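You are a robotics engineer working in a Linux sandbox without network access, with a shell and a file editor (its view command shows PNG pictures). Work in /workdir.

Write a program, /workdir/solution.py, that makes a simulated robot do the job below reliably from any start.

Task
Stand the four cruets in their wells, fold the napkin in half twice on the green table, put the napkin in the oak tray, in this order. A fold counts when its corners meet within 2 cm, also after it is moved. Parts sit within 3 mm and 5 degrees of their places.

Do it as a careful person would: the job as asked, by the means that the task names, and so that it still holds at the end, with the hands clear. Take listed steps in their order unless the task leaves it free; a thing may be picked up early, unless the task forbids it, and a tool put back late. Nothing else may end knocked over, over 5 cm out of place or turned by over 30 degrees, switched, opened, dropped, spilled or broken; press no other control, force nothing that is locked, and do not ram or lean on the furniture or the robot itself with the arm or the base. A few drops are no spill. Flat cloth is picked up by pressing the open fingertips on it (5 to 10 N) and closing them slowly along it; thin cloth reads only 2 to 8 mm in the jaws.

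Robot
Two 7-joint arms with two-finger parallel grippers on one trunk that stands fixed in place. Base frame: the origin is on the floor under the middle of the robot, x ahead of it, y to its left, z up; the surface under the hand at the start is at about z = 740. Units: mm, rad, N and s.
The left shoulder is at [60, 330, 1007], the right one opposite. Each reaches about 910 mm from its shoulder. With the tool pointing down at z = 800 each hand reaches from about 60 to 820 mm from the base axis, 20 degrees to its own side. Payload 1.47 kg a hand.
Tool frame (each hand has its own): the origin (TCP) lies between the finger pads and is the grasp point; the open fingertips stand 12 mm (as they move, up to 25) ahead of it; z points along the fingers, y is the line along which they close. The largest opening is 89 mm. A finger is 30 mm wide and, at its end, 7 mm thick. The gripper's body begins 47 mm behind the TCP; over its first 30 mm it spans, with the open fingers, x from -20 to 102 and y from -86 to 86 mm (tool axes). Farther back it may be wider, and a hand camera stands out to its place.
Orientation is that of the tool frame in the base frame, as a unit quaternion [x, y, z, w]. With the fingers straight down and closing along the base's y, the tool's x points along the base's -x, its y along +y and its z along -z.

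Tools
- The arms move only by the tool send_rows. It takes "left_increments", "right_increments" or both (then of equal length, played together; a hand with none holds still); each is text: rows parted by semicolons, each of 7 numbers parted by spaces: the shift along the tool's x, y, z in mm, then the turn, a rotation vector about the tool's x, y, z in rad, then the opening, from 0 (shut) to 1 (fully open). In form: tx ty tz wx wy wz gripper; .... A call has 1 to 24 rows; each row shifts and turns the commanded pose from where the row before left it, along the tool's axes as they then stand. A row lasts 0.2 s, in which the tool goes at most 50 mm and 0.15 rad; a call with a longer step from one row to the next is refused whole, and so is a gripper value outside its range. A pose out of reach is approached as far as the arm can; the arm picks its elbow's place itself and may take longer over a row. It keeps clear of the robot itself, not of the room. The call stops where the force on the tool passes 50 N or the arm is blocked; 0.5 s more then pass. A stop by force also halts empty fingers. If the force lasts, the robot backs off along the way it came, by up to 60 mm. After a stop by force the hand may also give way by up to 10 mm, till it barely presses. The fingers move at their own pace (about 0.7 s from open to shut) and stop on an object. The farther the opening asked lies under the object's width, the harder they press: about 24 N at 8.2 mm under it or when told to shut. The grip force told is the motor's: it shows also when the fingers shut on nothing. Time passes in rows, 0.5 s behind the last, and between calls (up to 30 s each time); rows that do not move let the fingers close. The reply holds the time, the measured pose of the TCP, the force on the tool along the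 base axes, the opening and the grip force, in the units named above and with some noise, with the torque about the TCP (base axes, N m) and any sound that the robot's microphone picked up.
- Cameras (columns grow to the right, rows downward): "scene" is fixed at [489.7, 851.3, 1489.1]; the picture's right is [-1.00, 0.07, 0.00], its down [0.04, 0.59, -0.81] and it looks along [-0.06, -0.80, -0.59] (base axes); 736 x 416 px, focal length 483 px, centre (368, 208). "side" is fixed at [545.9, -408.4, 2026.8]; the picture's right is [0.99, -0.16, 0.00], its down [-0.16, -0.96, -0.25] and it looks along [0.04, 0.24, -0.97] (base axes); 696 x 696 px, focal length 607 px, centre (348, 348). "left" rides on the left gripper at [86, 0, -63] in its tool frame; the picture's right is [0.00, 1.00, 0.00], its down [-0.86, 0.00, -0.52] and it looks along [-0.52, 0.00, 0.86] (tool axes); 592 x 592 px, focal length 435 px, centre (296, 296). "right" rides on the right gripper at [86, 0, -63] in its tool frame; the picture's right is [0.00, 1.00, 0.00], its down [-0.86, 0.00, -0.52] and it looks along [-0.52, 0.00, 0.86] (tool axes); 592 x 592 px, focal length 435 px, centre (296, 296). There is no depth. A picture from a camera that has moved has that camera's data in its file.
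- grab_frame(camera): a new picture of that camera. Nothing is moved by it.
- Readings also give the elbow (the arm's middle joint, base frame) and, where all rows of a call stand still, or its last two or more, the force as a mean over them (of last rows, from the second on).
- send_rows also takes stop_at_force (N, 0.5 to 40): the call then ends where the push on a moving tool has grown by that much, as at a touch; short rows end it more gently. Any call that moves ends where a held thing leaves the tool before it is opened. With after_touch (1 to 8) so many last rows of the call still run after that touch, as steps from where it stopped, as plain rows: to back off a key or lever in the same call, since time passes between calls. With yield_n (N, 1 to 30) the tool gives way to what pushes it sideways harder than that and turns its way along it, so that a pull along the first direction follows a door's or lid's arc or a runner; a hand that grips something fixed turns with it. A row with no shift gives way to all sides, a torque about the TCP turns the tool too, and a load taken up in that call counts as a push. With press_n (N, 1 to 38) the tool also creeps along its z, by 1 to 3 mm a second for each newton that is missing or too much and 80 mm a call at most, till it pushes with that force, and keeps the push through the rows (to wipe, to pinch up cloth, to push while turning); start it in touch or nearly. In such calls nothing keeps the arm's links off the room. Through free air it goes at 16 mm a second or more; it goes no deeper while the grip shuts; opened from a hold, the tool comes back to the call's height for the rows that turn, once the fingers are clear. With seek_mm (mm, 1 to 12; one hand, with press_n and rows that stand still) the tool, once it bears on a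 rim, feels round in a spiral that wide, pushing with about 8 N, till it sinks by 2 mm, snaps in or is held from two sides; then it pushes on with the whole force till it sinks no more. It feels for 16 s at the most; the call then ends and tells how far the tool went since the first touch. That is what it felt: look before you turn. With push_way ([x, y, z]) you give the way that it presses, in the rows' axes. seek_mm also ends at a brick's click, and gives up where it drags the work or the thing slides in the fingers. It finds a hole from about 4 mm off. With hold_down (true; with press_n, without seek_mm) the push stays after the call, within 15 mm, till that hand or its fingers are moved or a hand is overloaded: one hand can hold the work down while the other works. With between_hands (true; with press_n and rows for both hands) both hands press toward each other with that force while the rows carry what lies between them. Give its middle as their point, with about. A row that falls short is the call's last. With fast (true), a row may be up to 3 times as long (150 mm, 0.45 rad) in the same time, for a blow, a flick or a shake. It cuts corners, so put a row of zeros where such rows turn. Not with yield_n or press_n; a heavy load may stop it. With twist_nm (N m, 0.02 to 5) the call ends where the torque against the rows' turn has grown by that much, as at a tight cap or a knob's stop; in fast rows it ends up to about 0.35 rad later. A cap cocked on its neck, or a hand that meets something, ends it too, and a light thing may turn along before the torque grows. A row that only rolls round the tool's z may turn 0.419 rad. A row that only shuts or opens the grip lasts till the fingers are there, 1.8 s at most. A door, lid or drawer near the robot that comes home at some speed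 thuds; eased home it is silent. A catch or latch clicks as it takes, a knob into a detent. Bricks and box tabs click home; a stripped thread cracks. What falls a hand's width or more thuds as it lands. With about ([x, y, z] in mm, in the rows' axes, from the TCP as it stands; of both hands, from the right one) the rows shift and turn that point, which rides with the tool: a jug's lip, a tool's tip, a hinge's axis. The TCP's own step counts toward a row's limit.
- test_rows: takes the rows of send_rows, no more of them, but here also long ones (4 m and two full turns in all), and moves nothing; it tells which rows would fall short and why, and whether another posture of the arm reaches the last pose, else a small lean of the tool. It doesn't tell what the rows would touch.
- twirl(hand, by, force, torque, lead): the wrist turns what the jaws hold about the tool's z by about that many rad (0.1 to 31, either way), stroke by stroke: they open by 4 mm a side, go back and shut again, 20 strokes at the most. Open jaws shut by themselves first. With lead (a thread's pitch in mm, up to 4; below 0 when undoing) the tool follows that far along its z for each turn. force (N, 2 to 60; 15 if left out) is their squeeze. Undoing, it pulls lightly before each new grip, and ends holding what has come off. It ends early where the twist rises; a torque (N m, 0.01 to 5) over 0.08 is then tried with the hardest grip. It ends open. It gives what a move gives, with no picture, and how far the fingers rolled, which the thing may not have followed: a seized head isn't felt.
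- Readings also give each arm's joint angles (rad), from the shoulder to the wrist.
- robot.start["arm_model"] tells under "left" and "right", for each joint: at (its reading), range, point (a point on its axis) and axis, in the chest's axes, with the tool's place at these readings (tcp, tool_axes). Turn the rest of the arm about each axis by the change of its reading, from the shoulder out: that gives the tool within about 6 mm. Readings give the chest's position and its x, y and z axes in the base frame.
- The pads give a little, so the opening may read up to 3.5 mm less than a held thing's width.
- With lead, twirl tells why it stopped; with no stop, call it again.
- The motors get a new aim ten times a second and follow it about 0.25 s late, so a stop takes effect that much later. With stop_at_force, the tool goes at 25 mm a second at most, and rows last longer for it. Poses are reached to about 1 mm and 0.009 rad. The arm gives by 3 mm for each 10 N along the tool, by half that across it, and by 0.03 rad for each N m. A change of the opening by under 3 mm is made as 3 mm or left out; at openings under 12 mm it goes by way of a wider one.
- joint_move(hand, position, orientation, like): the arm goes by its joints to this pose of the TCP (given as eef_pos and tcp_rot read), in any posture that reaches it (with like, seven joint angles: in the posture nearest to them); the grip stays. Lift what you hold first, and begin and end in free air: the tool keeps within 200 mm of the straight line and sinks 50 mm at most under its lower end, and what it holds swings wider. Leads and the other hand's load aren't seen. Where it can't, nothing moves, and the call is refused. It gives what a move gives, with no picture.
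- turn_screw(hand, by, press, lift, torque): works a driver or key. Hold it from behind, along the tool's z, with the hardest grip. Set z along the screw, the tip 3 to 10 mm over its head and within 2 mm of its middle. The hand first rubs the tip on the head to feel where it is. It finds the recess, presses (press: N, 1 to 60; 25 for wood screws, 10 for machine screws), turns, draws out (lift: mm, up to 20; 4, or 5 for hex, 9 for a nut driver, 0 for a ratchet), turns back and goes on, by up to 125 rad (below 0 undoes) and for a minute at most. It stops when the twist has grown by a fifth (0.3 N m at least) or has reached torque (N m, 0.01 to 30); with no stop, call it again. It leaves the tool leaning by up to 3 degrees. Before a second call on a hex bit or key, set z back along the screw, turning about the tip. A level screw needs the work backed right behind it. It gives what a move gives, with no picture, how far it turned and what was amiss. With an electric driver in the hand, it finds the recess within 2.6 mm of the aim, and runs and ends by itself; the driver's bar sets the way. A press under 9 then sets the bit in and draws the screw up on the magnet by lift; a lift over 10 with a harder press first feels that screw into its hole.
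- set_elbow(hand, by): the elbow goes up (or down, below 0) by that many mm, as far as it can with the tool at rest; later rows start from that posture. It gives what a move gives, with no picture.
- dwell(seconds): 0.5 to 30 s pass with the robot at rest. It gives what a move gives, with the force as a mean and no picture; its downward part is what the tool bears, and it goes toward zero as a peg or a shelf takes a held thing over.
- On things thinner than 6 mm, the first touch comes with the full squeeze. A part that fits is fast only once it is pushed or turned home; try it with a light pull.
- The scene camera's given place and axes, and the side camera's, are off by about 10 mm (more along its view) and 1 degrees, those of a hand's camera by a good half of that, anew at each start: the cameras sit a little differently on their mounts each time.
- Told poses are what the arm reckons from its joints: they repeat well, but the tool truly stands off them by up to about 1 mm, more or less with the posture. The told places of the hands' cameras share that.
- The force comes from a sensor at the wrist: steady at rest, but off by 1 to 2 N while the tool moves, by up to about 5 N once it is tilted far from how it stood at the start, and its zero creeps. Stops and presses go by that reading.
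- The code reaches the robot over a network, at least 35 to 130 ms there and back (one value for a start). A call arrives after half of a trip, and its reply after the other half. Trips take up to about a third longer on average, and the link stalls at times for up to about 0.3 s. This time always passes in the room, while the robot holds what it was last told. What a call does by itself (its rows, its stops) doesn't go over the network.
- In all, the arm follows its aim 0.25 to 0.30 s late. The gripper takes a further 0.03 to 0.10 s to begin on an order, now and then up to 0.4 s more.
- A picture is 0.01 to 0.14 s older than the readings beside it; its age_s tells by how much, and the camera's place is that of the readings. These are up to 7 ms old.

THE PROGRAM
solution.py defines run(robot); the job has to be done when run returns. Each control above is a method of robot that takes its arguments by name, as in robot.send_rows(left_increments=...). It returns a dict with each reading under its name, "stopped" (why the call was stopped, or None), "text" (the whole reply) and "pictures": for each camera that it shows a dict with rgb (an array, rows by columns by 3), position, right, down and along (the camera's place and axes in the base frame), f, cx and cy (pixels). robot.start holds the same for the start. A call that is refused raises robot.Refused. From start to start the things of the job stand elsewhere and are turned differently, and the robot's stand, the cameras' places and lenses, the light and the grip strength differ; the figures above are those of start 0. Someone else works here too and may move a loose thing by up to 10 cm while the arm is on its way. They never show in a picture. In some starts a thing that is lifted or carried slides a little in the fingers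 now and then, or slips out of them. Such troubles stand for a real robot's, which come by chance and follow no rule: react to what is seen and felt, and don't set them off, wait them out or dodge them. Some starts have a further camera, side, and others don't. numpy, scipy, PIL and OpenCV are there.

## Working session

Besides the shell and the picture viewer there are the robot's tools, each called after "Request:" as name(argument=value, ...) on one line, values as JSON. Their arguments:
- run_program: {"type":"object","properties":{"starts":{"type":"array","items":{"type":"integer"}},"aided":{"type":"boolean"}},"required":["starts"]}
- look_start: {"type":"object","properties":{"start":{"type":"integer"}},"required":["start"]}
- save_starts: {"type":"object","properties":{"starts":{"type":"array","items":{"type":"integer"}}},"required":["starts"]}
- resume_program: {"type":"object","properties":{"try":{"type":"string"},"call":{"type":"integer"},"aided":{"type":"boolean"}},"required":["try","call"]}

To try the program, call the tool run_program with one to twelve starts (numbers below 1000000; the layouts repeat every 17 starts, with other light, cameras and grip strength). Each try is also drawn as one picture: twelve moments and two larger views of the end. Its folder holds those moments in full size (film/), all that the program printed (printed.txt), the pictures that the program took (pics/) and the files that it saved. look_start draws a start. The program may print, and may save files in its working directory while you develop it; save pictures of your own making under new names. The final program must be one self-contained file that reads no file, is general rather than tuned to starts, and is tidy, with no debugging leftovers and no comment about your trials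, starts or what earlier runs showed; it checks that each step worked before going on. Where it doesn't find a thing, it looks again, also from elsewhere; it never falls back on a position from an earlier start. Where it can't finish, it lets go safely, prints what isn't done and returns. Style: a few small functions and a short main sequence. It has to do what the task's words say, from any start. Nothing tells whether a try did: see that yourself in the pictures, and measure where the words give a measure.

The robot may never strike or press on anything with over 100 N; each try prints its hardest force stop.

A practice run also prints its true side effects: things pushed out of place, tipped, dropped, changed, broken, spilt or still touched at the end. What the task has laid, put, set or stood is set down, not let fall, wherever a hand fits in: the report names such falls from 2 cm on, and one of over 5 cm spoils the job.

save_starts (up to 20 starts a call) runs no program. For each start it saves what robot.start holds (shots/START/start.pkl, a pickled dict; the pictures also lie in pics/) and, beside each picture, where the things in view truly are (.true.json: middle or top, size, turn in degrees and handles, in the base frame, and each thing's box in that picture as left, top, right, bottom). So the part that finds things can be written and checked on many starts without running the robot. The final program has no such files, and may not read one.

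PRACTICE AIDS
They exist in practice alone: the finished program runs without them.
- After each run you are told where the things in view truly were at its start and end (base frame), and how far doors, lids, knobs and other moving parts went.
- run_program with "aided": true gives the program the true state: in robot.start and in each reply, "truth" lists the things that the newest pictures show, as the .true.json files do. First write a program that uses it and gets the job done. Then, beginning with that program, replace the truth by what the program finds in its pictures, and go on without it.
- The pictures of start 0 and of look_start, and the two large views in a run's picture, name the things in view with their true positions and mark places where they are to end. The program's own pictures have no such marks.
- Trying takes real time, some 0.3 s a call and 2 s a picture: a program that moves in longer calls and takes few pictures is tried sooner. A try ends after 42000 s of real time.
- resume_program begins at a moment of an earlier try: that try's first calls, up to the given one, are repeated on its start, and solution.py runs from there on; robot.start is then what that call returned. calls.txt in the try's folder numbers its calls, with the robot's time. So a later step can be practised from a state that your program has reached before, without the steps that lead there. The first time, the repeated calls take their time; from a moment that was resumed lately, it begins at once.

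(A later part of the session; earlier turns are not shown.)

Request:
run_program(starts=[3604,3605,3606,3607,3608,3609,3610,3611,3612,3613,3614,3615])

```text
start 3604: the program ran to its end; ended at 433 s after 288 calls; force stops 0; side effects: none; picture: runs/051_start3604/film.png
truly, at the start (base frame, mm): salt shaker middle [670.0, 241.0, 771.0], turned 95.0 degrees; pepper shaker middle [401.0, 217.0, 773.0], turned 11.0 degrees; vinegar cruet middle [487.0, 240.0, 785.0], turned -128.0 degrees; oil cruet middle [587.0, 194.0, 785.0], turned 138.0 degrees; napkin middle [531.0, -85.0, 741.0], its own corners [[723.0, -226.0, 741.0], [671.0, 106.0, 741.0], [339.0, 54.0, 741.0], [387.0, -273.0, 741.0]], 100% lying open; green table top [695.0, -133.0, 740.0], turned 90.0 degrees; oak tray top [474.0, -430.0, 748.0], turned 90.0 degrees; oak tray middle [510.0, -430.0, 752.0], turned -90.0 degrees; tray leaflet middle [906.0, -317.0, 873.0], turned -104.0 degrees
truly, at the end (base frame, mm): salt shaker middle [629.0, -332.0, 779.0], turned 44.0 degrees; pepper shaker middle [630.0, -388.0, 781.0], turned 53.0 degrees; vinegar cruet middle [630.0, -448.0, 793.0], turned -153.0 degrees; oil cruet middle [629.0, -515.0, 793.0], turned 114.0 degrees; napkin middle [473.0, -426.0, 750.0], its own corners [[395.0, -345.0, 749.0], [392.0, -345.0, 750.0], [390.0, -345.0, 751.0], [395.0, -350.0, 749.0]], 26% lying open; green table top [695.0, -133.0, 740.0], turned 90.0 degrees; oak tray top [474.0, -429.0, 748.0], turned 90.0 degrees; oak tray middle [510.0, -429.0, 752.0], turned -90.0 degrees; tray leaflet middle [906.0, -317.0, 873.0], turned -104.0 degrees
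The cruets stand in their wells and the folded napkin lies in the tray.

start 3605: the program ran to its end; ended at 826 s after 466 calls; force stops 0; side effects: none; picture: runs/051_start3605/film.png
truly, at the start (base frame, mm): salt shaker middle [371.0, 152.0, 771.0], turned -142.0 degrees; pepper shaker middle [664.0, 115.0, 773.0], turned 132.0 degrees; vinegar cruet middle [674.0, 187.0, 785.0], turned 78.0 degrees; oil cruet middle [439.0, 161.0, 785.0], turned 8.0 degrees; napkin middle [467.0, -134.0, 741.0], its own corners [[650.0, -287.0, 741.0], [619.0, 48.0, 741.0], [284.0, 17.0, 741.0], [312.0, -313.0, 741.0]], 100% lying open; green table top [645.0, -183.0, 740.0], turned 90.0 degrees; oak tray top [424.0, -480.0, 748.0], turned 90.0 degrees; oak tray middle [460.0, -480.0, 752.0], turned -90.0 degrees; tray leaflet middle [832.0, -409.0, 873.0], turned -76.0 degrees
truly, at the end (base frame, mm): salt shaker middle [581.0, -380.0, 779.0], turned 121.0 degrees; pepper shaker middle [582.0, -435.0, 781.0], turned 110.0 degrees; vinegar cruet middle [582.0, -497.0, 793.0], turned 45.0 degrees; oil cruet middle [582.0, -564.0, 793.0], turned 10.0 degrees; napkin middle [503.0, 24.0, 741.0], its own corners [[401.0, -135.0, 741.0], [445.0, 200.0, 741.0], [444.0, 200.0, 741.0], [402.0, -133.0, 742.0]], 51% lying open; green table top [645.0, -183.0, 740.0], turned 90.0 degrees; oak tray top [425.0, -479.0, 748.0], turned 90.0 degrees
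Stopped: the fingers do not get hold of both layers of the napkin. Not done: fold it in half again; put it in the tray.

start 3606: the program ran to its end; ended at 604 s after 390 calls; force stops 0; side effects: none; picture: runs/051_start3606/film.png
truly, at the start (base frame, mm): salt shaker middle [296.0, 328.0, 771.0], turned -48.0 degrees; pepper shaker middle [296.0, 390.0, 773.0], turned -177.0 degrees; vinegar cruet middle [480.0, 376.0, 785.0], turned 64.0 degrees; oil cruet middle [706.0, 302.0, 785.0], turned 84.0 degrees; napkin middle [445.0, 82.0, 741.0], its own corners [[636.0, -60.0, 741.0], [586.0, 273.0, 741.0], [254.0, 222.0, 741.0], [300.0, -105.0, 741.0]], 100% lying open; green table top [595.0, 17.0, 740.0], turned 90.0 degrees; oak tray top [374.0, -280.0, 748.0], turned 90.0 degrees; oak tray middle [410.0, -280.0, 752.0], turned -90.0 degrees
truly, at the end (base frame, mm): salt shaker middle [530.0, -180.0, 779.0], turned -75.0 degrees; pepper shaker middle [530.0, -235.0, 781.0], turned 136.0 degrees; vinegar cruet middle [531.0, -297.0, 793.0], turned 34.0 degrees; oil cruet middle [530.0, -363.0, 793.0], turned 56.0 degrees; napkin middle [373.0, -275.0, 750.0], its own corners [[297.0, -191.0, 750.0], [294.0, -192.0, 751.0], [293.0, -191.0, 752.0], [297.0, -194.0, 749.0]], 26% lying open; green table top [595.0, 17.0, 740.0], turned 90.0 degrees; oak tray top [374.0, -278.0, 748.0], turned 90.0 degrees; oak tray middle [410.0, -278.0, 752.0], turned -90.0 degrees; tray leaflet middle [816.0, -183.0, 873.0], turned -99.0 degrees
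The cruets stand in their wells and the folded napkin lies in the tray.

start 3607: the program ran to its end; ended at 421 s after 278 calls; force stops 0; side effects: none; picture: runs/051_start3607/film.png
truly, at the start (base frame, mm): salt shaker middle [350.0, 285.0, 771.0], turned 160.0 degrees; pepper shaker middle [638.0, 226.0, 773.0], turned -82.0 degrees; vinegar cruet middle [701.0, 211.0, 785.0], turned -20.0 degrees; oil cruet middle [471.0, 261.0, 785.0], turned -67.0 degrees; napkin middle [494.0, -27.0, 741.0], its own corners [[690.0, -162.0, 741.0], [627.0, 168.0, 741.0], [298.0, 106.0, 741.0], [356.0, -219.0, 741.0]], 100% lying open; green table top [695.0, -83.0, 740.0], turned 90.0 degrees; oak tray top [474.0, -380.0, 748.0], turned 90.0 degrees; oak tray middle [510.0, -380.0, 752.0], turned -90.0 degrees
truly, at the end (base frame, mm): salt shaker middle [630.0, -283.0, 779.0], turned 155.0 degrees; pepper shaker middle [630.0, -339.0, 781.0], turned -95.0 degrees; vinegar cruet middle [630.0, -399.0, 793.0], turned -33.0 degrees; oil cruet middle [630.0, -467.0, 793.0], turned -79.0 degrees; napkin middle [476.0, -379.0, 750.0], its own corners [[403.0, -293.0, 749.0], [399.0, -292.0, 750.0], [398.0, -292.0, 751.0], [402.0, -297.0, 749.0]], 26% lying open; green table top [695.0, -83.0, 740.0], turned 90.0 degrees; oak tray top [474.0, -380.0, 748.0], turned 90.0 degrees; oak tray middle [510.0, -380.0, 752.0], turned -90.0 degrees; tray leaflet middle [867.0, -306.0, 873.0], turned -92.0 degrees
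The cruets stand in their wells and the folded napkin lies in the tray.

start 3608: the program ran to its end; ended at 416 s after 279 calls; force stops 0; side effects: none; picture: runs/051_start3608/film.png
truly, at the start (base frame, mm): salt shaker middle [575.0, 254.0, 771.0], turned 114.0 degrees; pepper shaker middle [456.0, 369.0, 773.0], turned 58.0 degrees; vinegar cruet middle [427.0, 229.0, 785.0], turned -125.0 degrees; oil cruet middle [605.0, 356.0, 785.0], turned -62.0 degrees; napkin middle [563.0, 6.0, 741.0], its own corners [[766.0, -120.0, 741.0], [689.0, 205.0, 741.0], [362.0, 130.0, 741.0], [435.0, -193.0, 741.0]], 100% lying open; green table top [745.0, -33.0, 740.0], turned 90.0 degrees; oak tray top [524.0, -330.0, 748.0], turned 90.0 degrees
truly, at the end (base frame, mm): salt shaker middle [681.0, -232.0, 779.0], turned 100.0 degrees; pepper shaker middle [680.0, -288.0, 781.0], turned 31.0 degrees; vinegar cruet middle [680.0, -348.0, 793.0], turned -122.0 degrees; oil cruet middle [680.0, -416.0, 793.0], turned -88.0 degrees; napkin middle [528.0, -329.0, 751.0], its own corners [[456.0, -241.0, 749.0], [457.0, -242.0, 750.0], [454.0, -241.0, 751.0], [453.0, -250.0, 749.0]], 26% lying open; green table top [745.0, -33.0, 740.0], turned 90.0 degrees; oak tray top [524.0, -330.0, 748.0], turned 90.0 degrees; oak tray middle [560.0, -330.0, 752.0], turned -90.0 degrees; tray leaflet middle [968.0, -187.0, 873.0], turned -73.0 degrees
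The cruets stand in their wells and the folded napkin lies in the tray.

start 3609: the program ran to its end; ended at 403 s after 263 calls; force stops 0; side effects: none; picture: runs/051_start3609/film.png
truly, at the start (base frame, mm): salt shaker middle [573.0, 268.0, 771.0], turned 22.0 degrees; pepper shaker middle [443.0, 366.0, 773.0], turned 58.0 degrees; vinegar cruet middle [382.0, 187.0, 785.0], turned 175.0 degrees; oil cruet middle [310.0, 232.0, 785.0], turned -35.0 degrees; napkin middle [445.0, -18.0, 741.0], its own corners [[636.0, -160.0, 741.0], [586.0, 172.0, 741.0], [254.0, 122.0, 741.0], [300.0, -206.0, 741.0]], 100% lying open; green table top [595.0, -83.0, 740.0], turned 90.0 degrees; oak tray top [374.0, -380.0, 748.0], turned 90.0 degrees; oak tray middle [410.0, -380.0, 752.0], turned -90.0 degrees; tray leaflet middle [770.0, -247.0, 873.0], turned -98.0 degrees
truly, at the end (base frame, mm): salt shaker middle [531.0, -283.0, 779.0], turned -4.0 degrees; pepper shaker middle [530.0, -338.0, 781.0], turned 32.0 degrees; vinegar cruet middle [531.0, -399.0, 793.0], turned 146.0 degrees; oil cruet middle [530.0, -467.0, 793.0], turned -32.0 degrees; napkin middle [373.0, -378.0, 750.0], its own corners [[297.0, -294.0, 749.0], [295.0, -294.0, 750.0], [293.0, -294.0, 751.0], [296.0, -297.0, 749.0]], 26% lying open; green table top [595.0, -83.0, 740.0], turned 90.0 degrees; oak tray top [374.0, -380.0, 748.0], turned 90.0 degrees; oak tray middle [410.0, -380.0, 752.0], turned -90.0 degrees; tray leaflet middle [770.0, -247.0, 873.0], turned -98.0 degrees
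The cruets stand in their wells and the folded napkin lies in the tray.

start 3610: the program ran to its end; ended at 758 s after 496 calls; force stops 0; side effects: none; picture: runs/051_start3610/film.png
truly, at the start (base frame, mm): salt shaker middle [663.0, 227.0, 771.0], turned 57.0 degrees; pepper shaker middle [487.0, 255.0, 773.0], turned 172.0 degrees; vinegar cruet middle [361.0, 366.0, 785.0], turned -7.0 degrees; oil cruet middle [251.0, 401.0, 785.0], turned -129.0 degrees; napkin middle [408.0, 55.0, 741.0], its own corners [[592.0, -96.0, 741.0], [558.0, 238.0, 741.0], [224.0, 204.0, 741.0], [254.0, -125.0, 741.0]], 100% lying open; green table top [595.0, -33.0, 740.0], turned 90.0 degrees; oak tray top [374.0, -330.0, 748.0], turned 90.0 degrees; oak tray middle [410.0, -330.0, 752.0], turned -90.0 degrees; tray leaflet middle [780.0, -297.0, 873.0], turned -95.0 degrees
truly, at the end (base frame, mm): salt shaker middle [530.0, -233.0, 779.0], turned 23.0 degrees; pepper shaker middle [530.0, -288.0, 781.0], turned 161.0 degrees; vinegar cruet middle [530.0, -349.0, 793.0], turned -37.0 degrees; oil cruet middle [530.0, -417.0, 793.0], turned 177.0 degrees; napkin middle [512.0, 9.0, 741.0], its own corners [[416.0, -151.0, 741.0], [448.0, 185.0, 741.0], [448.0, 186.0, 742.0], [416.0, -146.0, 742.0]], 51% lying open; green table top [595.0, -33.0, 740.0], turned 90.0 degrees; oak tray top [374.0, -330.0, 748.0], turned 90.0 degrees
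Stopped: the fingers do not get hold of both layers of the napkin. Not done: fold it in half again; put it in the tray.

start 3611: the program ran to its end; ended at 779 s after 455 calls; force stops 0; side effects: none; picture: runs/051_start3611/film.png
truly, at the start (base frame, mm): salt shaker middle [503.0, 254.0, 771.0], turned 40.0 degrees; pepper shaker middle [486.0, 147.0, 773.0], turned 158.0 degrees; vinegar cruet middle [672.0, 227.0, 785.0], turned -104.0 degrees; oil cruet middle [411.0, 114.0, 785.0], turned 61.0 degrees; napkin middle [595.0, -68.0, 741.0], its own corners [[786.0, -210.0, 741.0], [736.0, 123.0, 741.0], [404.0, 72.0, 741.0], [450.0, -255.0, 741.0]], 100% lying open; green table top [745.0, -133.0, 740.0], turned 90.0 degrees; oak tray top [524.0, -430.0, 748.0], turned 90.0 degrees
truly, at the end (base frame, mm): salt shaker middle [681.0, -332.0, 779.0], turned 32.0 degrees; pepper shaker middle [681.0, -388.0, 781.0], turned -165.0 degrees; vinegar cruet middle [682.0, -449.0, 793.0], turned -127.0 degrees; oil cruet middle [682.0, -516.0, 793.0], turned 59.0 degrees; napkin middle [528.0, 19.0, 741.0], its own corners [[434.0, -141.0, 741.0], [461.0, 194.0, 741.0], [460.0, 195.0, 742.0], [435.0, -138.0, 742.0]], 51% lying open; green table top [745.0, -133.0, 740.0], turned 90.0 degrees; oak tray top [524.0, -430.0, 748.0], turned 90.0 degrees
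Stopped: the fingers do not get hold of both layers of the napkin. Not done: fold it in half again; put it in the tray.

start 3612: the program ran to its end; ended at 446 s after 304 calls; force stops 0; side effects: none; picture: runs/051_start3612/film.png
truly, at the start (base frame, mm): salt shaker middle [315.0, 330.0, 771.0], turned -113.0 degrees; pepper shaker middle [484.0, 406.0, 773.0], turned 5.0 degrees; vinegar cruet middle [437.0, 273.0, 785.0], turned 61.0 degrees; oil cruet middle [549.0, 380.0, 785.0], turned -164.0 degrees; napkin middle [428.0, 4.0, 741.0], its own corners [[613.0, -146.0, 741.0], [577.0, 188.0, 741.0], [243.0, 152.0, 741.0], [275.0, -177.0, 741.0]], 100% lying open; green table top [595.0, -33.0, 740.0], turned 90.0 degrees; oak tray top [374.0, -330.0, 748.0], turned 90.0 degrees; oak tray middle [410.0, -330.0, 752.0], turned -90.0 degrees
truly, at the end (base frame, mm): salt shaker middle [531.0, -233.0, 779.0], turned -104.0 degrees; pepper shaker middle [530.0, -289.0, 781.0], turned 3.0 degrees; vinegar cruet middle [531.0, -349.0, 793.0], turned 39.0 degrees; oil cruet middle [531.0, -417.0, 793.0], turned 159.0 degrees; napkin middle [374.0, -328.0, 750.0], its own corners [[296.0, -245.0, 749.0], [294.0, -245.0, 750.0], [293.0, -245.0, 751.0], [295.0, -248.0, 749.0]], 26% lying open; green table top [595.0, -33.0, 740.0], turned 90.0 degrees; oak tray top [374.0, -330.0, 748.0], turned 90.0 degrees; oak tray middle [410.0, -330.0, 752.0], turned -90.0 degrees; tray leaflet middle [802.0, -276.0, 873.0], turned -79.0 degrees
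The cruets stand in their wells and the folded napkin lies in the tray.

start 3613: the program ran to its end; ended at 428 s after 310 calls; force stops 0; side effects: none; picture: runs/051_start3613/film.png
truly, at the start (base frame, mm): salt shaker middle [593.0, 268.0, 771.0], turned 112.0 degrees; pepper shaker middle [343.0, 316.0, 773.0], turned -168.0 degrees; vinegar cruet middle [490.0, 387.0, 785.0], turned 1.0 degrees; oil cruet middle [766.0, 340.0, 785.0], turned -51.0 degrees; napkin middle [447.0, 63.0, 741.0], its own corners [[642.0, -74.0, 741.0], [583.0, 257.0, 741.0], [253.0, 198.0, 741.0], [307.0, -129.0, 741.0]], 100% lying open; green table top [645.0, -33.0, 740.0], turned 90.0 degrees; oak tray top [424.0, -330.0, 748.0], turned 90.0 degrees; oak tray middle [460.0, -330.0, 752.0], turned -90.0 degrees; tray leaflet middle [850.0, -193.0, 873.0], turned -98.0 degrees
truly, at the end (base frame, mm): salt shaker middle [580.0, -231.0, 779.0], turned 90.0 degrees; pepper shaker middle [579.0, -287.0, 781.0], turned 142.0 degrees; vinegar cruet middle [581.0, -348.0, 793.0], turned -39.0 degrees; oil cruet middle [578.0, -415.0, 793.0], turned -82.0 degrees; napkin middle [425.0, -329.0, 750.0], its own corners [[350.0, -245.0, 750.0], [347.0, -245.0, 751.0], [345.0, -245.0, 751.0], [350.0, -253.0, 749.0]], 26% lying open; green table top [645.0, -33.0, 740.0], turned 90.0 degrees; oak tray top [424.0, -329.0, 748.0], turned 90.0 degrees; oak tray middle [460.0, -329.0, 752.0], turned -90.0 degrees; tray leaflet middle [850.0, -193.0, 873.0], turned -98.0 degrees
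The cruets stand in their wells and the folded napkin lies in the tray.

start 3614: the program ran to its end; ended at 470 s after 287 calls; force stops 0; side effects: none; picture: runs/051_start3614/film.png
truly, at the start (base frame, mm): salt shaker middle [468.0, 98.0, 772.0], turned -145.0 degrees; pepper shaker middle [372.0, 79.0, 774.0], turned -16.0 degrees; vinegar cruet middle [440.0, 207.0, 785.0], turned 92.0 degrees; oil cruet middle [516.0, 232.0, 785.0], turned -21.0 degrees; napkin middle [410.0, -77.0, 742.0], its own corners [[610.0, -204.0, 741.0], [540.0, 114.0, 741.0], [213.0, 50.0, 741.0], [278.0, -273.0, 741.0]], 98% lying open; green table top [595.0, -183.0, 740.0], turned 90.0 degrees; oak tray top [374.0, -480.0, 748.0], turned 90.0 degrees; oak tray middle [410.0, -480.0, 752.0], turned -90.0 degrees
truly, at the end (base frame, mm): salt shaker middle [531.0, -385.0, 779.0], turned -102.0 degrees; pepper shaker middle [530.0, -442.0, 781.0], turned -19.0 degrees; vinegar cruet middle [529.0, -503.0, 793.0], turned 7.0 degrees; oil cruet middle [529.0, -569.0, 793.0], turned -44.0 degrees; napkin middle [371.0, -480.0, 751.0], its own corners [[299.0, -393.0, 749.0], [298.0, -392.0, 750.0], [294.0, -394.0, 751.0], [296.0, -400.0, 749.0]], 26% lying open; green table top [595.0, -183.0, 740.0], turned 90.0 degrees; oak tray top [374.0, -481.0, 748.0], turned 90.0 degrees; oak tray middle [410.0, -482.0, 752.0], turned -90.0 degrees; tray leaflet middle [811.0, -372.0, 873.0], turned -99.0 degrees
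The cruets stand in their wells and the folded napkin lies in the tray.

start 3615: the program ran to its end; ended at 432 s after 277 calls; force stops 0; side effects: none; picture: runs/051_start3615/film.png
truly, at the start (base frame, mm): salt shaker middle [424.0, 228.0, 771.0], turned 151.0 degrees; pepper shaker middle [724.0, 218.0, 773.0], turned 13.0 degrees; vinegar cruet middle [520.0, 232.0, 785.0], turned 95.0 degrees; oil cruet middle [713.0, 292.0, 785.0], turned -131.0 degrees; napkin middle [518.0, 11.0, 741.0], its own corners [[707.0, -134.0, 741.0], [661.0, 200.0, 741.0], [329.0, 154.0, 741.0], [371.0, -174.0, 741.0]], 100% lying open; green table top [695.0, -33.0, 740.0], turned 90.0 degrees; oak tray top [474.0, -330.0, 748.0], turned 90.0 degrees; oak tray middle [510.0, -330.0, 752.0], turned -90.0 degrees
truly, at the end (base frame, mm): salt shaker middle [630.0, -234.0, 779.0], turned -155.0 degrees; pepper shaker middle [631.0, -287.0, 781.0], turned -1.0 degrees; vinegar cruet middle [631.0, -349.0, 793.0], turned 79.0 degrees; oil cruet middle [630.0, -415.0, 793.0], turned -150.0 degrees; napkin middle [475.0, -327.0, 750.0], its own corners [[399.0, -244.0, 749.0], [395.0, -244.0, 750.0], [393.0, -244.0, 751.0], [398.0, -247.0, 749.0]], 27% lying open; green table top [695.0, -33.0, 740.0], turned 90.0 degrees; oak tray top [474.0, -330.0, 748.0], turned 90.0 degrees; oak tray middle [510.0, -330.0, 752.0], turned -90.0 degrees; tray leaflet middle [928.0, -227.0, 873.0], turned -94.0 degrees
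The cruets stand in their wells and the folded napkin lies in the tray.
```

```bash
cd /workdir && ls runs/051_start3605 && sed -n 240,300p runs/051_start3605/calls.txt | cut -c1-220; cat dev/log.py | head -80
```

```text
calls.txt
film
film.png
pics
printed.txt
solution.py
240 388.9 s joint_move
241 390.1 s joint_move
242 390.2 s grab_frame
243 392.4 s joint_move
244 394.7 s joint_move
245 396.1 s joint_move
246 398.4 s joint_move
247 400.0 s send_rows
248 401.0 s send_rows
249 402.3 s send_rows
250 404.3 s send_rows
251 405.2 s send_rows
252 406.2 s send_rows
253 407.8 s send_rows
254 410.4 s joint_move
255 412.1 s joint_move
256 413.7 s joint_move
257 413.8 s grab_frame
258 416.8 s joint_move
259 418.2 s joint_move
260 420.3 s joint_move
261 422.3 s joint_move
262 423.6 s joint_move
263 424.8 s joint_move
264 426.8 s send_rows
265 429.1 s send_rows
266 430.9 s send_rows
267 432.2 s send_rows
268 440.0 s send_rows
269 452.6 s send_rows
270 454.3 s send_rows
271 455.9 s send_rows
272 456.8 s send_rows
273 457.9 s send_rows
274 459.4 s send_rows
275 462.2 s send_rows
276 463.8 s joint_move
277 466.1 s joint_move
278 467.3 s joint_move
279 468.9 s joint_move
280 470.1 s joint_move
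281 471.2 s joint_move
282 471.3 s grab_frame
283 473.7 s joint_move
284 475.7 s joint_move
285 477.9 s joint_move
286 480.2 s joint_move
287 482.6 s send_rows
288 483.7 s send_rows
289 484.9 s send_rows
290 487.0 s send_rows
291 487.8 s send_rows
292 488.9 s send_rows
293 490.3 s send_rows
294 491.7 s joint_move
295 494.1 s joint_move
296 496.0 s joint_move
297 497.8 s joint_move
298 497.9 s grab_frame
299 500.8 s joint_move
300 502.0 s joint_move


# ======== dev
import time, os, json, sys, traceback
_out=open('log.txt','w'); _print=print
def print(*a): _print(*a,file=_out,flush=True)
np.set_printoptions(precision=1,suppress=True,linewidth=200)
_calls=[0]; _T0=time.time(); _truth=[None]; META=[]; K={}; _B=[None]; _stack=[]; _minel=[0]
def startno(): return int(os.getcwd().split('start')[-1].split('_')[0])
_call=Bot.call
def _logged(self,tool,**args):
    _B[0]=self
    try: st=_call(self,tool,**args)
    except Exception as e:
        _calls[0]+=1; print('  #',_calls[0],'REFUSED',tool,str(e)[:200]); raise
    _calls[0]+=1; r=self.now
    if tool=='grab_frame':
        h=args['camera']; _truth[0]=r.get('truth')
        for t in _truth[0] or []:
            if 'centre' in t: K[t['name']]=t
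        META.append(dict(call=_calls[0],hand=h,tag='/'.join(_stack),pos=r[h+'_eef_pos'],rot=r[h+'_tcp_rot'],gap=self.gap(h),truth=_truth[0],mount=self.mount[h].tolist())); json.dump(META,open('meta.json','w'))
    else:
        ex=[l[:110] for l in r['text'].split('\n') if not l.startswith(('left_','right_','chest','time_s','head pan')) and 'joints allow' not in l and 'stops so far' not in l and 'hardest press' not in l and not('as much as was asked' in l and _stack[-1] in('sink','set_down','put_fallen:sal','put_fallen:pep','put_fallen:vin','put_fallen:oil'))]
        if ex: print('  #',_calls[0],r.get('time_s'),_stack[-1:],ex,'ST=%s'%str(st)[:60] if st else '')
        _print(_calls[0],r['time_s'],_stack[-1:],tool,*['%s %s F %s gap %s %s el %s q %s'%(h[0],r[h+'_eef_pos'],r[h+'_force'],r[h+'_finger_gap'],r[h+'_grasp_force'],[int(x) for x in r[h+'_elbow']],[round(x,1) for x in r[h+'_joint angles']]) for h in SIDE if h+'_increments' in args or args.get('hand')==h],file=_all,flush=True)
    return st
_all=open('all.txt','w')
Bot.call=_logged
def _nap():
    t=K.get('napkin')
    if not t: return ''
    c=np.array(t['own_corners']); d=lambda i,j:norm(c[i]-c[j])
    return 'TRUE pairs %.0f %.0f all %.0f top %.0f %s'%(d(0,3),d(1,2),max(d(i,j) for i in range(4) for j in range(4)),t['top_z'],c[:,:2].astype(int).tolist())
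def _cr(c):
    t=K.get(c.name); return None if t is None else (np.array(t['centre'])-UP*c.height/2).round(1),t and t['tilt']
def _watch(name,report=None):
    if name not in globals(): return
    f=globals()[name]
    def g(*a,**k):
        _stack.append(name+''.join(':'+x.name[:3] for x in a if isinstance(x,Cruet)) if name not in('sink','set_down') else name)
        try: r=f(*a,**k)
        finally: _stack.pop()
        if report:
            try: print('%d t%.0f'%(_calls[0],_B[0].now['time_s']),name,*report(r,*a))
            except Exception as e: print('report',name,repr(e))
        return r
    globals()[name]=g
def _tray(s): return s.tray.round(1), K.get('oak tray') and (s.tray-np.r_[K['oak tray']['centre'][:2],K['oak tray']['yaw']+90]).round(1)
_watch('find_tray',lambda r,b,s:_tray(s)); _watch('measure_tray',lambda r,b,s:(*_tray(s),b.mount[RIGHT]))
_watch('survey_cruets',lambda r,b,s:(b.mount[LEFT],*[(c.name[:3],(s.feet[c]-(_cr(c)[0] if c.name in K else 0))[:2].round(1).tolist()) for c in s.feet]))
_watch('approach',lambda r,b,s,c,h:(c.name[:3],h,r,s.feet.get(c),*_cr(c)))
_watch('take',lambda r,b,s,c,h:(c.name[:3],h,r,b.gap(h),None if r is None else (foot_held(b,h,r)-_cr(c)[0])[:2]))
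_watch('set_down',lambda r,b,s,c,h,*a:(s.feet.get(c),))
_watch('secure',lambda r,b,h,c,hold:(r,) if r else (r,b.gap(h),b.now[h+'_grasp_force'],b.pos(h),*_cr(c)))
_watch('sink',lambda r,b,w,l,f:(r,'hold',l,'z %.1f'%(foot_held(b,RIGHT,l)[2]-FLOOR),'xy',(foot_held(b,RIGHT,l)-w)[:2],'el',b.now['right_elbow']))
_watch('insert',lambda r,b,s,c,h:(c.name[:3],r,*(((_cr(c)[0]-well_of(np.r_[K['oak tray']['centre'][:2],K['oak tray']['yaw']+90],c)),_cr(c)[1]) if c.name in K else ())))
_watch('stands_in',lambda r,v,c,w:(c.name[:3],r))
_watch('spot_cloth',lambda r,v,s,z:(None,) if r[0] is None else (r[0][:,:2].round().astype(int).tolist(),lengths(r[0]).round(),'%.2f'%r[1],_nap()))
_watch('squeeze',lambda r,b,sp,*a:[(h[0],b.gap(h),b.now[h+'_grasp_force']) for h in sp]); _watch('is_neat',lambda r,*a:(r,))
_watch('spot_fallen',lambda r,v,c,p:(c.name[:3],None if r[0] is None else r,*_cr(c))); _watch('take_fallen',lambda r,b,c,h,p,ro:(h,r,b.gap(h),b.now[h+'_joint angles'])); _watch('put_fallen',lambda r,b,c,h,p,ro:(h,r,p))
for _n in('seen_in_well','look_around','carry','seat','find_cruet','lay','find_napkin','stand_cruets','fold_once','fold_again','put_in_tray','let_go','pinch','release','bear_on','lay_strip','lay_pack','take_pack'): _watch(_n)
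_watch('smooth',lambda *a:('SM',))
STEPS=tuple((globals()[f.__name__],n) for f,n in STEPS)
_run=run
def run(robot):
    try: _run(robot)
    except Exception: print(traceback.format_exc())
    print('END real %.0f'%(time.time()-_T0),'t',_B[0].now['time_s'],_nap())
```

View /workdir/runs/051_start3605/film.png

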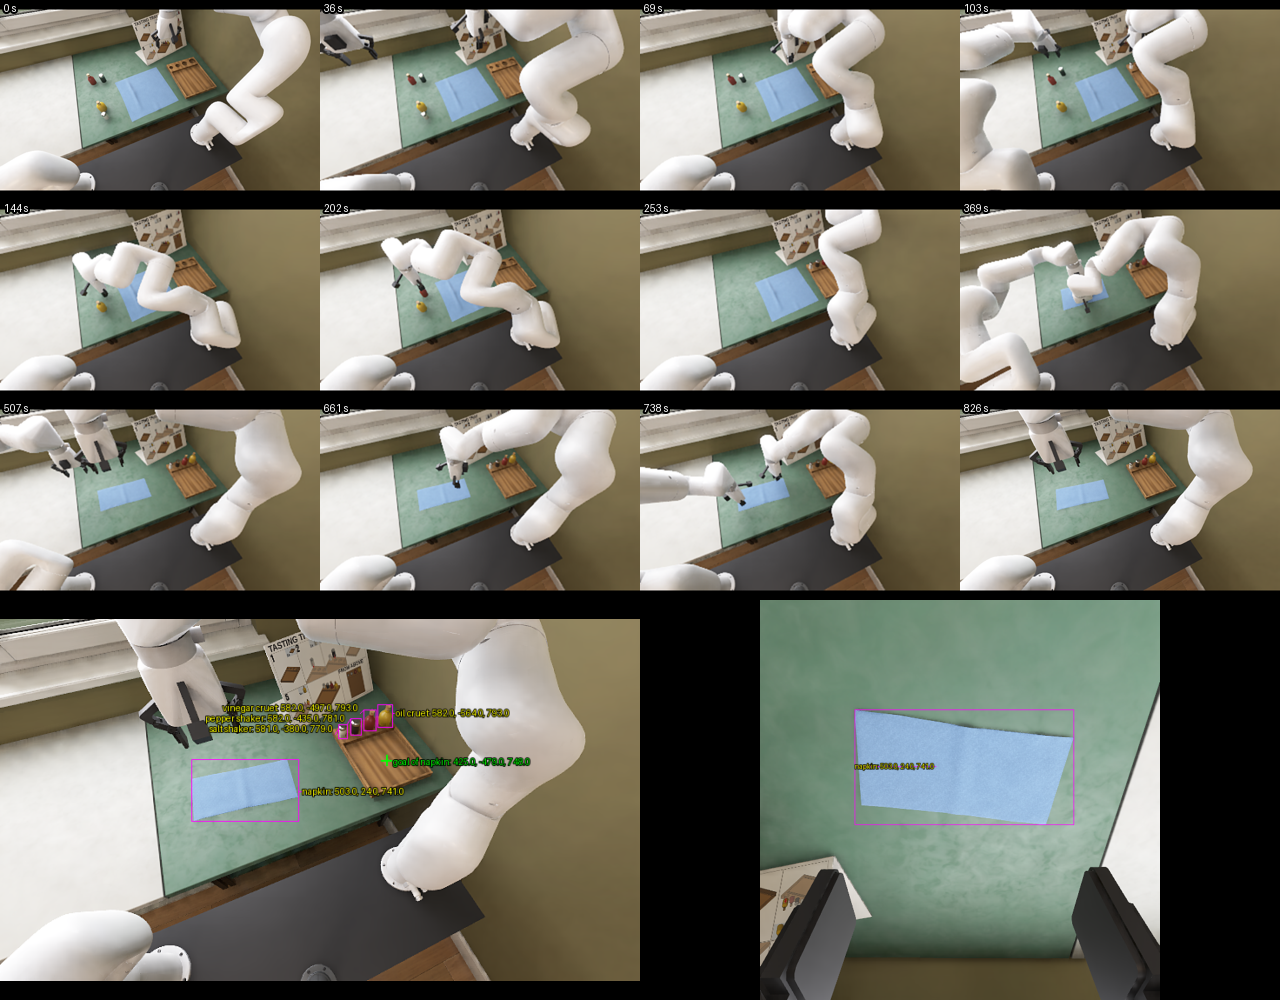

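```bash
cd /workdir && cat dev/e31.py; echo ----; cat dev/e30.py; echo ----; cat dev/v.py; for s in 3605 3606 3610 3611 3614; do echo == $s; awk 'NR>1{d=$2-p; if(d>9) printf "%s(%.0f) ", $1, d} {p=$2}' runs/051_start$s/calls.txt; echo; grep grab runs/051_start$s/calls.txt | awk '{printf "%s ",$1}'; echo; done
```

```text
def _peek(bot,tag):
    for cam in ('scene','right'):
        r=bot.robot.grab_frame(camera=cam)
        t=[q for q in r['truth'] if q['name']=='napkin']
        if t:
            c=np.array(t[0]['own_corners']); print(tag,'T %.0f'%max(norm(a-b) for a in c for b in c),c.astype(int).tolist(),t[0]['centre'],t[0]['top_z']); return
    print(tag,'unseen')

def _run(robot):
    bot,scene=Bot(robot),Scene(); _B[0]=bot
    bot.mount[RIGHT][:]=[1,-1.7,-0.5,7.3,3.1,7.9]
    scene.tray=np.array([409.7,-329.8,0.2]); scene.napkin=np.array([[505,40,740.]]*4)
    find_napkin(bot,scene,PACK); take_pack(bot,scene); _peek(bot,'taken')
    p=bot.pos(RIGHT)
    for dy,z in WAY:
        bot.go(RIGHT,at(p+[0,dy,0],TABLE+z),step=20); _peek(bot,'%d,%d'%(dy,z))
    for left, z in ((190, TABLE + 90), (60, TABLE + 90), (-65, TABLE + 50)):
        bot.go(RIGHT, on_tray(scene.tray, COMPARTMENT_AHEAD + 2, left, z), down(scene.tray[2] + 180), step=20); _peek(bot,left)
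----


def _run(robot):
    bot,scene=Bot(robot),Scene(); measure_tray(bot,scene)
    real=globals()['pinch']; n={46:1,48:startno()%2,50:startno()%3}
    def fake(b,sp,o,f,r,l):
        n[o]+=1
        ok=real(b,sp,o,f,r,{LEFT:99,RIGHT:99} if n[o]==1 else l)
        return ok
    globals()['pinch']=fake
    try: fold_once(bot,scene); fold_again(bot,scene); put_in_tray(bot,scene)
    except Failed as e: print('Stopped',e)
----
WAY=[(50,140),(100,230),(100,200),(0,150),(-70,70),(-100,38)]
== 3605
29(10) 203(23) 269(13) 351(11) 392(18) 
3 8 10 12 14 16 18 25 28 34 37 40 42 45 48 55 59 64 66 69 72 75 77 80 90 93 96 98 101 105 113 117 120 123 125 128 137 140 143 145 148 152 159 163 166 169 171 174 178 185 189 194 218 242 257 282 298 323 339 365 381 405 422 446 462 
== 3606
327(10) 
6 9 11 13 15 17 19 25 28 33 36 39 41 44 56 59 62 64 67 73 76 79 81 84 90 92 101 103 116 118 140 142 145 148 151 153 156 160 169 175 178 181 183 186 196 199 202 204 207 211 218 221 224 227 229 232 241 244 247 249 252 257 264 268 271 274 276 279 288 291 294 296 299 303 310 314 319 338 366 372 389 
== 3610
260(12) 463(12) 
9 12 14 16 18 20 22 29 32 36 39 42 44 47 57 60 63 65 68 72 79 83 86 89 91 94 103 106 109 111 114 119 126 129 132 135 137 140 149 152 155 157 160 165 172 176 179 182 184 187 197 200 203 205 208 212 219 224 230 249 274 291 315 331 355 372 395 413 436 452 475 492 
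== 3611
198(14) 222(12) 340(22) 380(11) 381(11) 
9 14 16 18 20 22 24 32 35 38 41 44 46 49 59 62 65 67 70 74 81 85 88 91 93 96 101 108 112 115 118 120 123 132 135 138 140 143 148 155 159 162 165 167 170 175 182 185 189 211 235 251 274 289 313 329 353 368 395 410 436 451 
== 3614
32(10) 181(10) 246(19) 
7 11 13 15 17 19 21 28 31 38 41 44 46 49 54 61 65 68 71 73 76 80 88 92 95 98 100 103 107 115 119 122 125 127 130 139 142 145 147 150 154 161 166 172 194 220 235 264 270 287 
```

```bash
cd /workdir && cat src/a_core.py; sed -n 1,60p src/g_cloth_steps.py
```

```text
"""Stand four cruets in their wells, fold the napkin in half twice and lay it in the tray."""
from dataclasses import dataclass, field, replace

import cv2
import numpy as np
from scipy.optimize import least_squares
from scipy.spatial.transform import Rotation as Rot

LEFT, RIGHT = "left", "right"
SIDE = {LEFT: 1, RIGHT: -1}
OTHER = {LEFT: RIGHT, RIGHT: LEFT}
SHOULDER = {LEFT: np.array([60.0, 330.0]), RIGHT: np.array([60.0, -330.0])}
REACH = 685.0           # from the shoulder, with the fingers pointing down
OPEN = 88.9
TABLE = 740.0
ALOFT = TABLE + 175     # at this height a hand and its load clear all that stands on the table
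PARK = {LEFT: ((380, 560, 1020), 90, 0), RIGHT: ((500, -230, 1080), -90, 90)}      # place, yaw, tuck
UP = np.array([0.0, 0.0, 1.0])
norm = np.linalg.norm

TRAY_SIZE = 320.0, 240.0
RIM, FLOOR = TABLE + 24, TABLE + 8      # top of the tray; floor of its wells and of its compartment
WELLS_AHEAD = 120.0                     # of the tray's middle
COMPARTMENT_AHEAD = -36.0
NAPKIN = 340.0


@dataclass(frozen=True)
class Cruet:
    name: str
    colour: str
    radius: float
    shoulder: float     # height up to which it has that radius
    top: float          # radius of its cap or cork
    height: float
    well: float         # place of its well in the row

    @property
    def shaker(self):
        return self.name.endswith("shaker")


CRUETS = (Cruet("salt shaker", "white", 14.0, 58.0, 10.0, 62.0, 97.0),
          Cruet("pepper shaker", "black", 17.0, 62.0, 13.0, 66.0, 42.0),
          Cruet("vinegar cruet", "red", 20.5, 49.5, 9.1, 90.5, -19.0),
          Cruet("oil cruet", "yellow", 24.0, 49.5, 9.1, 90.5, -87.0))


@dataclass
class Scene:
    """What has been seen of the things of the job."""
    tray: np.ndarray = None                         # x, y, yaw
    feet: dict = field(default_factory=dict)        # of the cruets that wait their turn
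    left_at: dict = field(default_factory=dict)     # where a hand last had to do with each cruet
    table: object = None                            # a view of the table between the arms
    napkin: np.ndarray = None                       # corners of its outline
    straight: float = 0.0                           # share of that outline that runs straight from corner to corner


class Failed(Exception):
    """A step could not be finished."""


# ---------------------------------------------------------------- geometry (mm, degrees)

def unit(heading):
    return np.array([np.cos(np.radians(heading)), np.sin(np.radians(heading)), 0.0])


def heading_of(vector):
    return np.degrees(np.arctan2(vector[1], vector[0]))


def wrap(angle):
    return (angle + 180) % 360 - 180


def at(point, z):
    return np.array([point[0], point[1], z], float)


def down(yaw, lean=0.0, toward=0.0):
    """Fingers down, the camera on the side opposite to yaw, the tips leaning toward a heading."""
    tilt = Rot.from_rotvec(unit(toward - 90) * np.radians(lean))
    return tilt * Rot.from_euler("z", yaw, degrees=True) * Rot.from_quat([0, 1, 0, 0])


def tip(gap):
    """How far the fingertips stand ahead of the TCP at an opening."""
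    return np.sqrt(55 ** 2 - (gap / 2 - 9) ** 2) - 30


# ---------------------------------------------------------------- motion

class Bot:
    """The robot with its newest readings; moves are given as poses in the base frame."""

    def __init__(self, robot):
        self.robot = robot
        self.now = dict(robot.start)
        self.asked = {hand: min(OPEN, self.gap(hand)) for hand in SIDE}
        self.mount = {hand: np.zeros(6) for hand in SIDE}

    def pos(self, hand):
        return np.array(self.now[hand + "_eef_pos"], float)

    def rot(self, hand):
        return Rot.from_quat(self.now[hand + "_tcp_rot"])

    def gap(self, hand):
        return self.now[hand + "_finger_gap"]

    def call(self, tool, **args):
        reply = getattr(self.robot, tool)(**args)
        self.now.update(reply)
        return reply.get("stopped")

    def look(self, hand):
        self.call("grab_frame", camera=hand)
        return View(self.now["pictures"][hand], self.mount[hand])

    def play(self, paths, **options):
        """Run {hand: [(position, rotation, opening), ...]}; gives why it was stopped, or None."""
        last = {hand: (self.pos(hand), self.rot(hand)) for hand in paths}
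        for first in range(0, len(next(iter(paths.values()))), 24):
            args = {}
            for hand, path in paths.items():
                rows = []
                for pos, rot, gap in path[first:first + 24]:
                    back = last[hand][1].inv()
                    row = [*back.apply(pos - last[hand][0]), *(back * rot).as_rotvec(), gap / OPEN]
                    rows.append(" ".join(f"{value:.4f}" for value in row))
                    last[hand], self.asked[hand] = (pos, rot), gap
                args[hand + "_increments"] = ";".join(rows)
            stopped = self.call("send_rows", **args, **options)
            if stopped:
                return stopped
        return None

    def line(self, goals, step=35.0, **options):
        """Go straight to {hand: (position, rotation, opening)}; None leaves a part as it is."""
        legs, rows = {}, 1
        for hand, (pos, rot, gap) in goals.items():
            shift = np.zeros(3) if pos is None else pos - self.pos(hand)
            turn = np.zeros(3) if rot is None else (rot * self.rot(hand).inv()).as_rotvec()
            legs[hand] = shift, turn, self.asked[hand] if gap is None else gap
            rows = max(rows, int(np.ceil(max(norm(shift) / step, norm(turn) / 0.13))))
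        return self.play({hand: [(self.pos(hand) + shift * t, Rot.from_rotvec(turn * t) * self.rot(hand), gap)
                                 for t in np.arange(1, rows + 1) / rows]
                          for hand, (shift, turn, gap) in legs.items()}, **options)

    def go(self, hand, pos=None, rot=None, gap=None, **options):
        return self.line({hand: (pos, rot, gap)}, **options)

    def grip(self, hands, gaps, **options):
        return self.play({hand: [(self.pos(hand), self.rot(hand), gap) for gap in gaps] for hand in hands}, **options)

    def arm(self, hand, joints):
        """The TCP, the tool's axes and the elbow at these joint angles."""
        model = self.robot.start["arm_model"][hand]
        turn, shift, points = np.eye(3), np.array(self.robot.start["chest position"], float), []
        for point, axis, angle in zip(model["point"], model["axis"], np.subtract(joints, model["at"])):
            points.append(turn @ point + shift)
            turn = turn @ cv2.Rodrigues(np.multiply(axis, angle / norm(axis)))[0]
            shift = points[-1] - turn @ point
        return turn @ model["tcp"] + shift, turn @ np.transpose(model["tool_axes"]), points[3]

    def posture(self, hand, pos, rot, tuck):
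        """Joint angles for a pose, with the elbow tucked in by that much toward the other arm."""
        bearing = heading_of(pos[:2] - SHOULDER[hand])
        inward = unit(bearing - 90 * SIDE[hand])[:2]
        roll = wrap(SIDE[hand] * (heading_of(rot.apply([1, 0, 0])) - bearing))
        swivel = tuck / 150
        usual = np.array([np.radians(-SIDE[hand] * bearing) + swivel, 0.5, -swivel, 1.8, 0, 1, np.radians(roll)])

        def misfit(joints):
            tcp, axes, elbow = self.arm(hand, joints)
            return np.r_[tcp - pos, 300 * cv2.Rodrigues(rot.as_matrix() @ axes.T)[0].ravel(),
                         0.05 * ((elbow[:2] - SHOULDER[hand]) @ inward - tuck), joints - usual]
        lowest = np.where((np.arange(7) == 1) & (tuck != 0), 0.05, -np.inf)
        joints = least_squares(misfit, usual, bounds=(lowest, np.inf), max_nfev=40).x
        return np.radians(wrap(np.degrees(joints)))

    def legs(self, hand, pos, rot, tuck):
        """Poses and postures on the way to a pose: the joints turn evenly, unless the tool would dip or stray."""
        postures = np.array(self.now[hand + "_joint angles"]), self.posture(hand, pos, rot, tuck)
        count, legs = int(np.abs(postures[1] - postures[0])[:6].max() / 0.5) + 2, []
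        for point, like in zip(np.linspace(self.pos(hand), pos, count)[1:-1], np.linspace(*postures, count)[1:-1]):
            tcp, axes, _ = self.arm(hand, like)
            safe = tcp[2] > ALOFT + 20 and norm((tcp - point)[:2]) < 110
            legs.append((tcp, Rot.from_matrix(axes), like) if safe else (point, down(heading_of(-axes[:, 0])), like))
        return legs + [(pos, rot, postures[1])]

    def swing(self, hand, pos, rot, tuck=0.0):
        """Go by the joints, above all that stands on the table. Where a load slips out, it ends and tells so."""
        if self.pos(hand)[2] < ALOFT - 15:
            self.go(hand, at(self.pos(hand), ALOFT))
        for point, turned, like in self.legs(hand, np.array(pos, float), rot, tuck):
            try:
                stopped = self.call("joint_move", hand=hand, position=point.tolist(),
                                    orientation=turned.as_quat().tolist(), like=like.tolist())
            except self.robot.Refused:
                stopped = self.go(hand, point, turned)
            if stopped and "left the tool" not in stopped:
                raise Failed(f"the {hand} arm met something on its way")
            if stopped:
                return stopped
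        return None

    def park(self, hand):
        """Get this hand out of the other one's way."""
        pos, yaw, tuck = PARK[hand]
        if SIDE[hand] * (self.pos(hand)[1] - pos[1]) < -10 or self.pos(hand)[2] < ALOFT - 15:
            self.swing(hand, pos, down(yaw), tuck)

    def look_from(self, hand, pos, yaw, tuck=0.0):
        self.park(OTHER[hand])
        self.swing(hand, pos, down(yaw), tuck)
        return self.look(hand)


# ---------------------------------------------------------------- the napkin

WHOLE, STRIP, PACK = (NAPKIN, NAPKIN), (NAPKIN / 2, NAPKIN), (NAPKIN / 2, NAPKIN / 2)
FOLDING_PLACE = np.array([570.0, 10.0])     # of the first crease: there both hands reach all of the strip


def find_napkin(bot, scene, size):
    """Look at the napkin from the robot's side, until it lies in the middle of the view."""
    guess = on_tray(scene.tray, 20, 360, TABLE) if scene.napkin is None else scene.napkin.mean(axis=0)
    guesses = [guess, guess + [0, 170, 0], guess - [0, 170, 0], guess + [120, 0, 0]]
    for _ in range(6):
        middle = guesses.pop(0)
        view = bot.look_from(RIGHT, at(middle - [130, 0, 0], 1120), 0)
        corners, share = spot_cloth(view, size, TABLE + 2)
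        if corners is not None and norm((corners.mean(axis=0) - middle)[:2]) < 50:
            scene.napkin, scene.straight = corners, share
            return
        if corners is not None:
            guesses.insert(0, corners.mean(axis=0))
        if not guesses:
            break
    raise Failed("the napkin is not to be seen")


def squeeze(bot, hands):
    """Fingers that bear on the table may stop short of their full force: let them take hold anew."""
    for _ in range(4):
        anew = {hand: [(bot.pos(hand), bot.rot(hand), gap) for gap in (bot.gap(hand) + 5, 0, 0)]
                for hand in hands if bot.now[hand + "_grasp_force"] < 15}
        if anew:
            bot.play(anew)


def thickness(bot, hand):
    """Of the cloth between the fingers, as it would read under their full force."""
    return bot.gap(hand) - (28 - bot.now[hand + "_grasp_force"]) / 50


def bear_on(bot, spots, opening, force):
    """Come down until the fingertips press on the cloth, at {hand: (point, rotation, ...)}."""
    for above in (40, 3):
        bot.line({hand: (point - rot.apply([0, 0, tip(opening)]) + UP * above, rot, opening)
                  for hand, (point, rot, *_) in spots.items()}, step=25)
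    bot.grip(spots, [opening] * 3, press_n=force)


def pinch(bot, spots, opening, force, rows, least):
    """Press the open fingertips on the cloth and close them along it; tells whether they hold enough of it.

    That is judged after a small lift, since friction on the table can hold the fingers apart.
    spots is {hand: (point, rotation, how far the hand shifts while it closes)}, least is {hand: thickness}."""
    def place(hand, gap):
        point, rot, shift = spots[hand]
        return point + shift * (1 - gap / opening) - rot.apply([0, 0, tip(gap)])
    bear_on(bot, spots, opening, force)
    bot.play({hand: [(bot.pos(hand) + place(hand, gap) - place(hand, opening) + [0.1 * (-1) ** row, 0, 0],
                      bot.rot(hand), gap) for row, gap in enumerate([*np.linspace(opening, 0, rows + 1)[1:], 0])]
              for hand in spots}, press_n=force)
```

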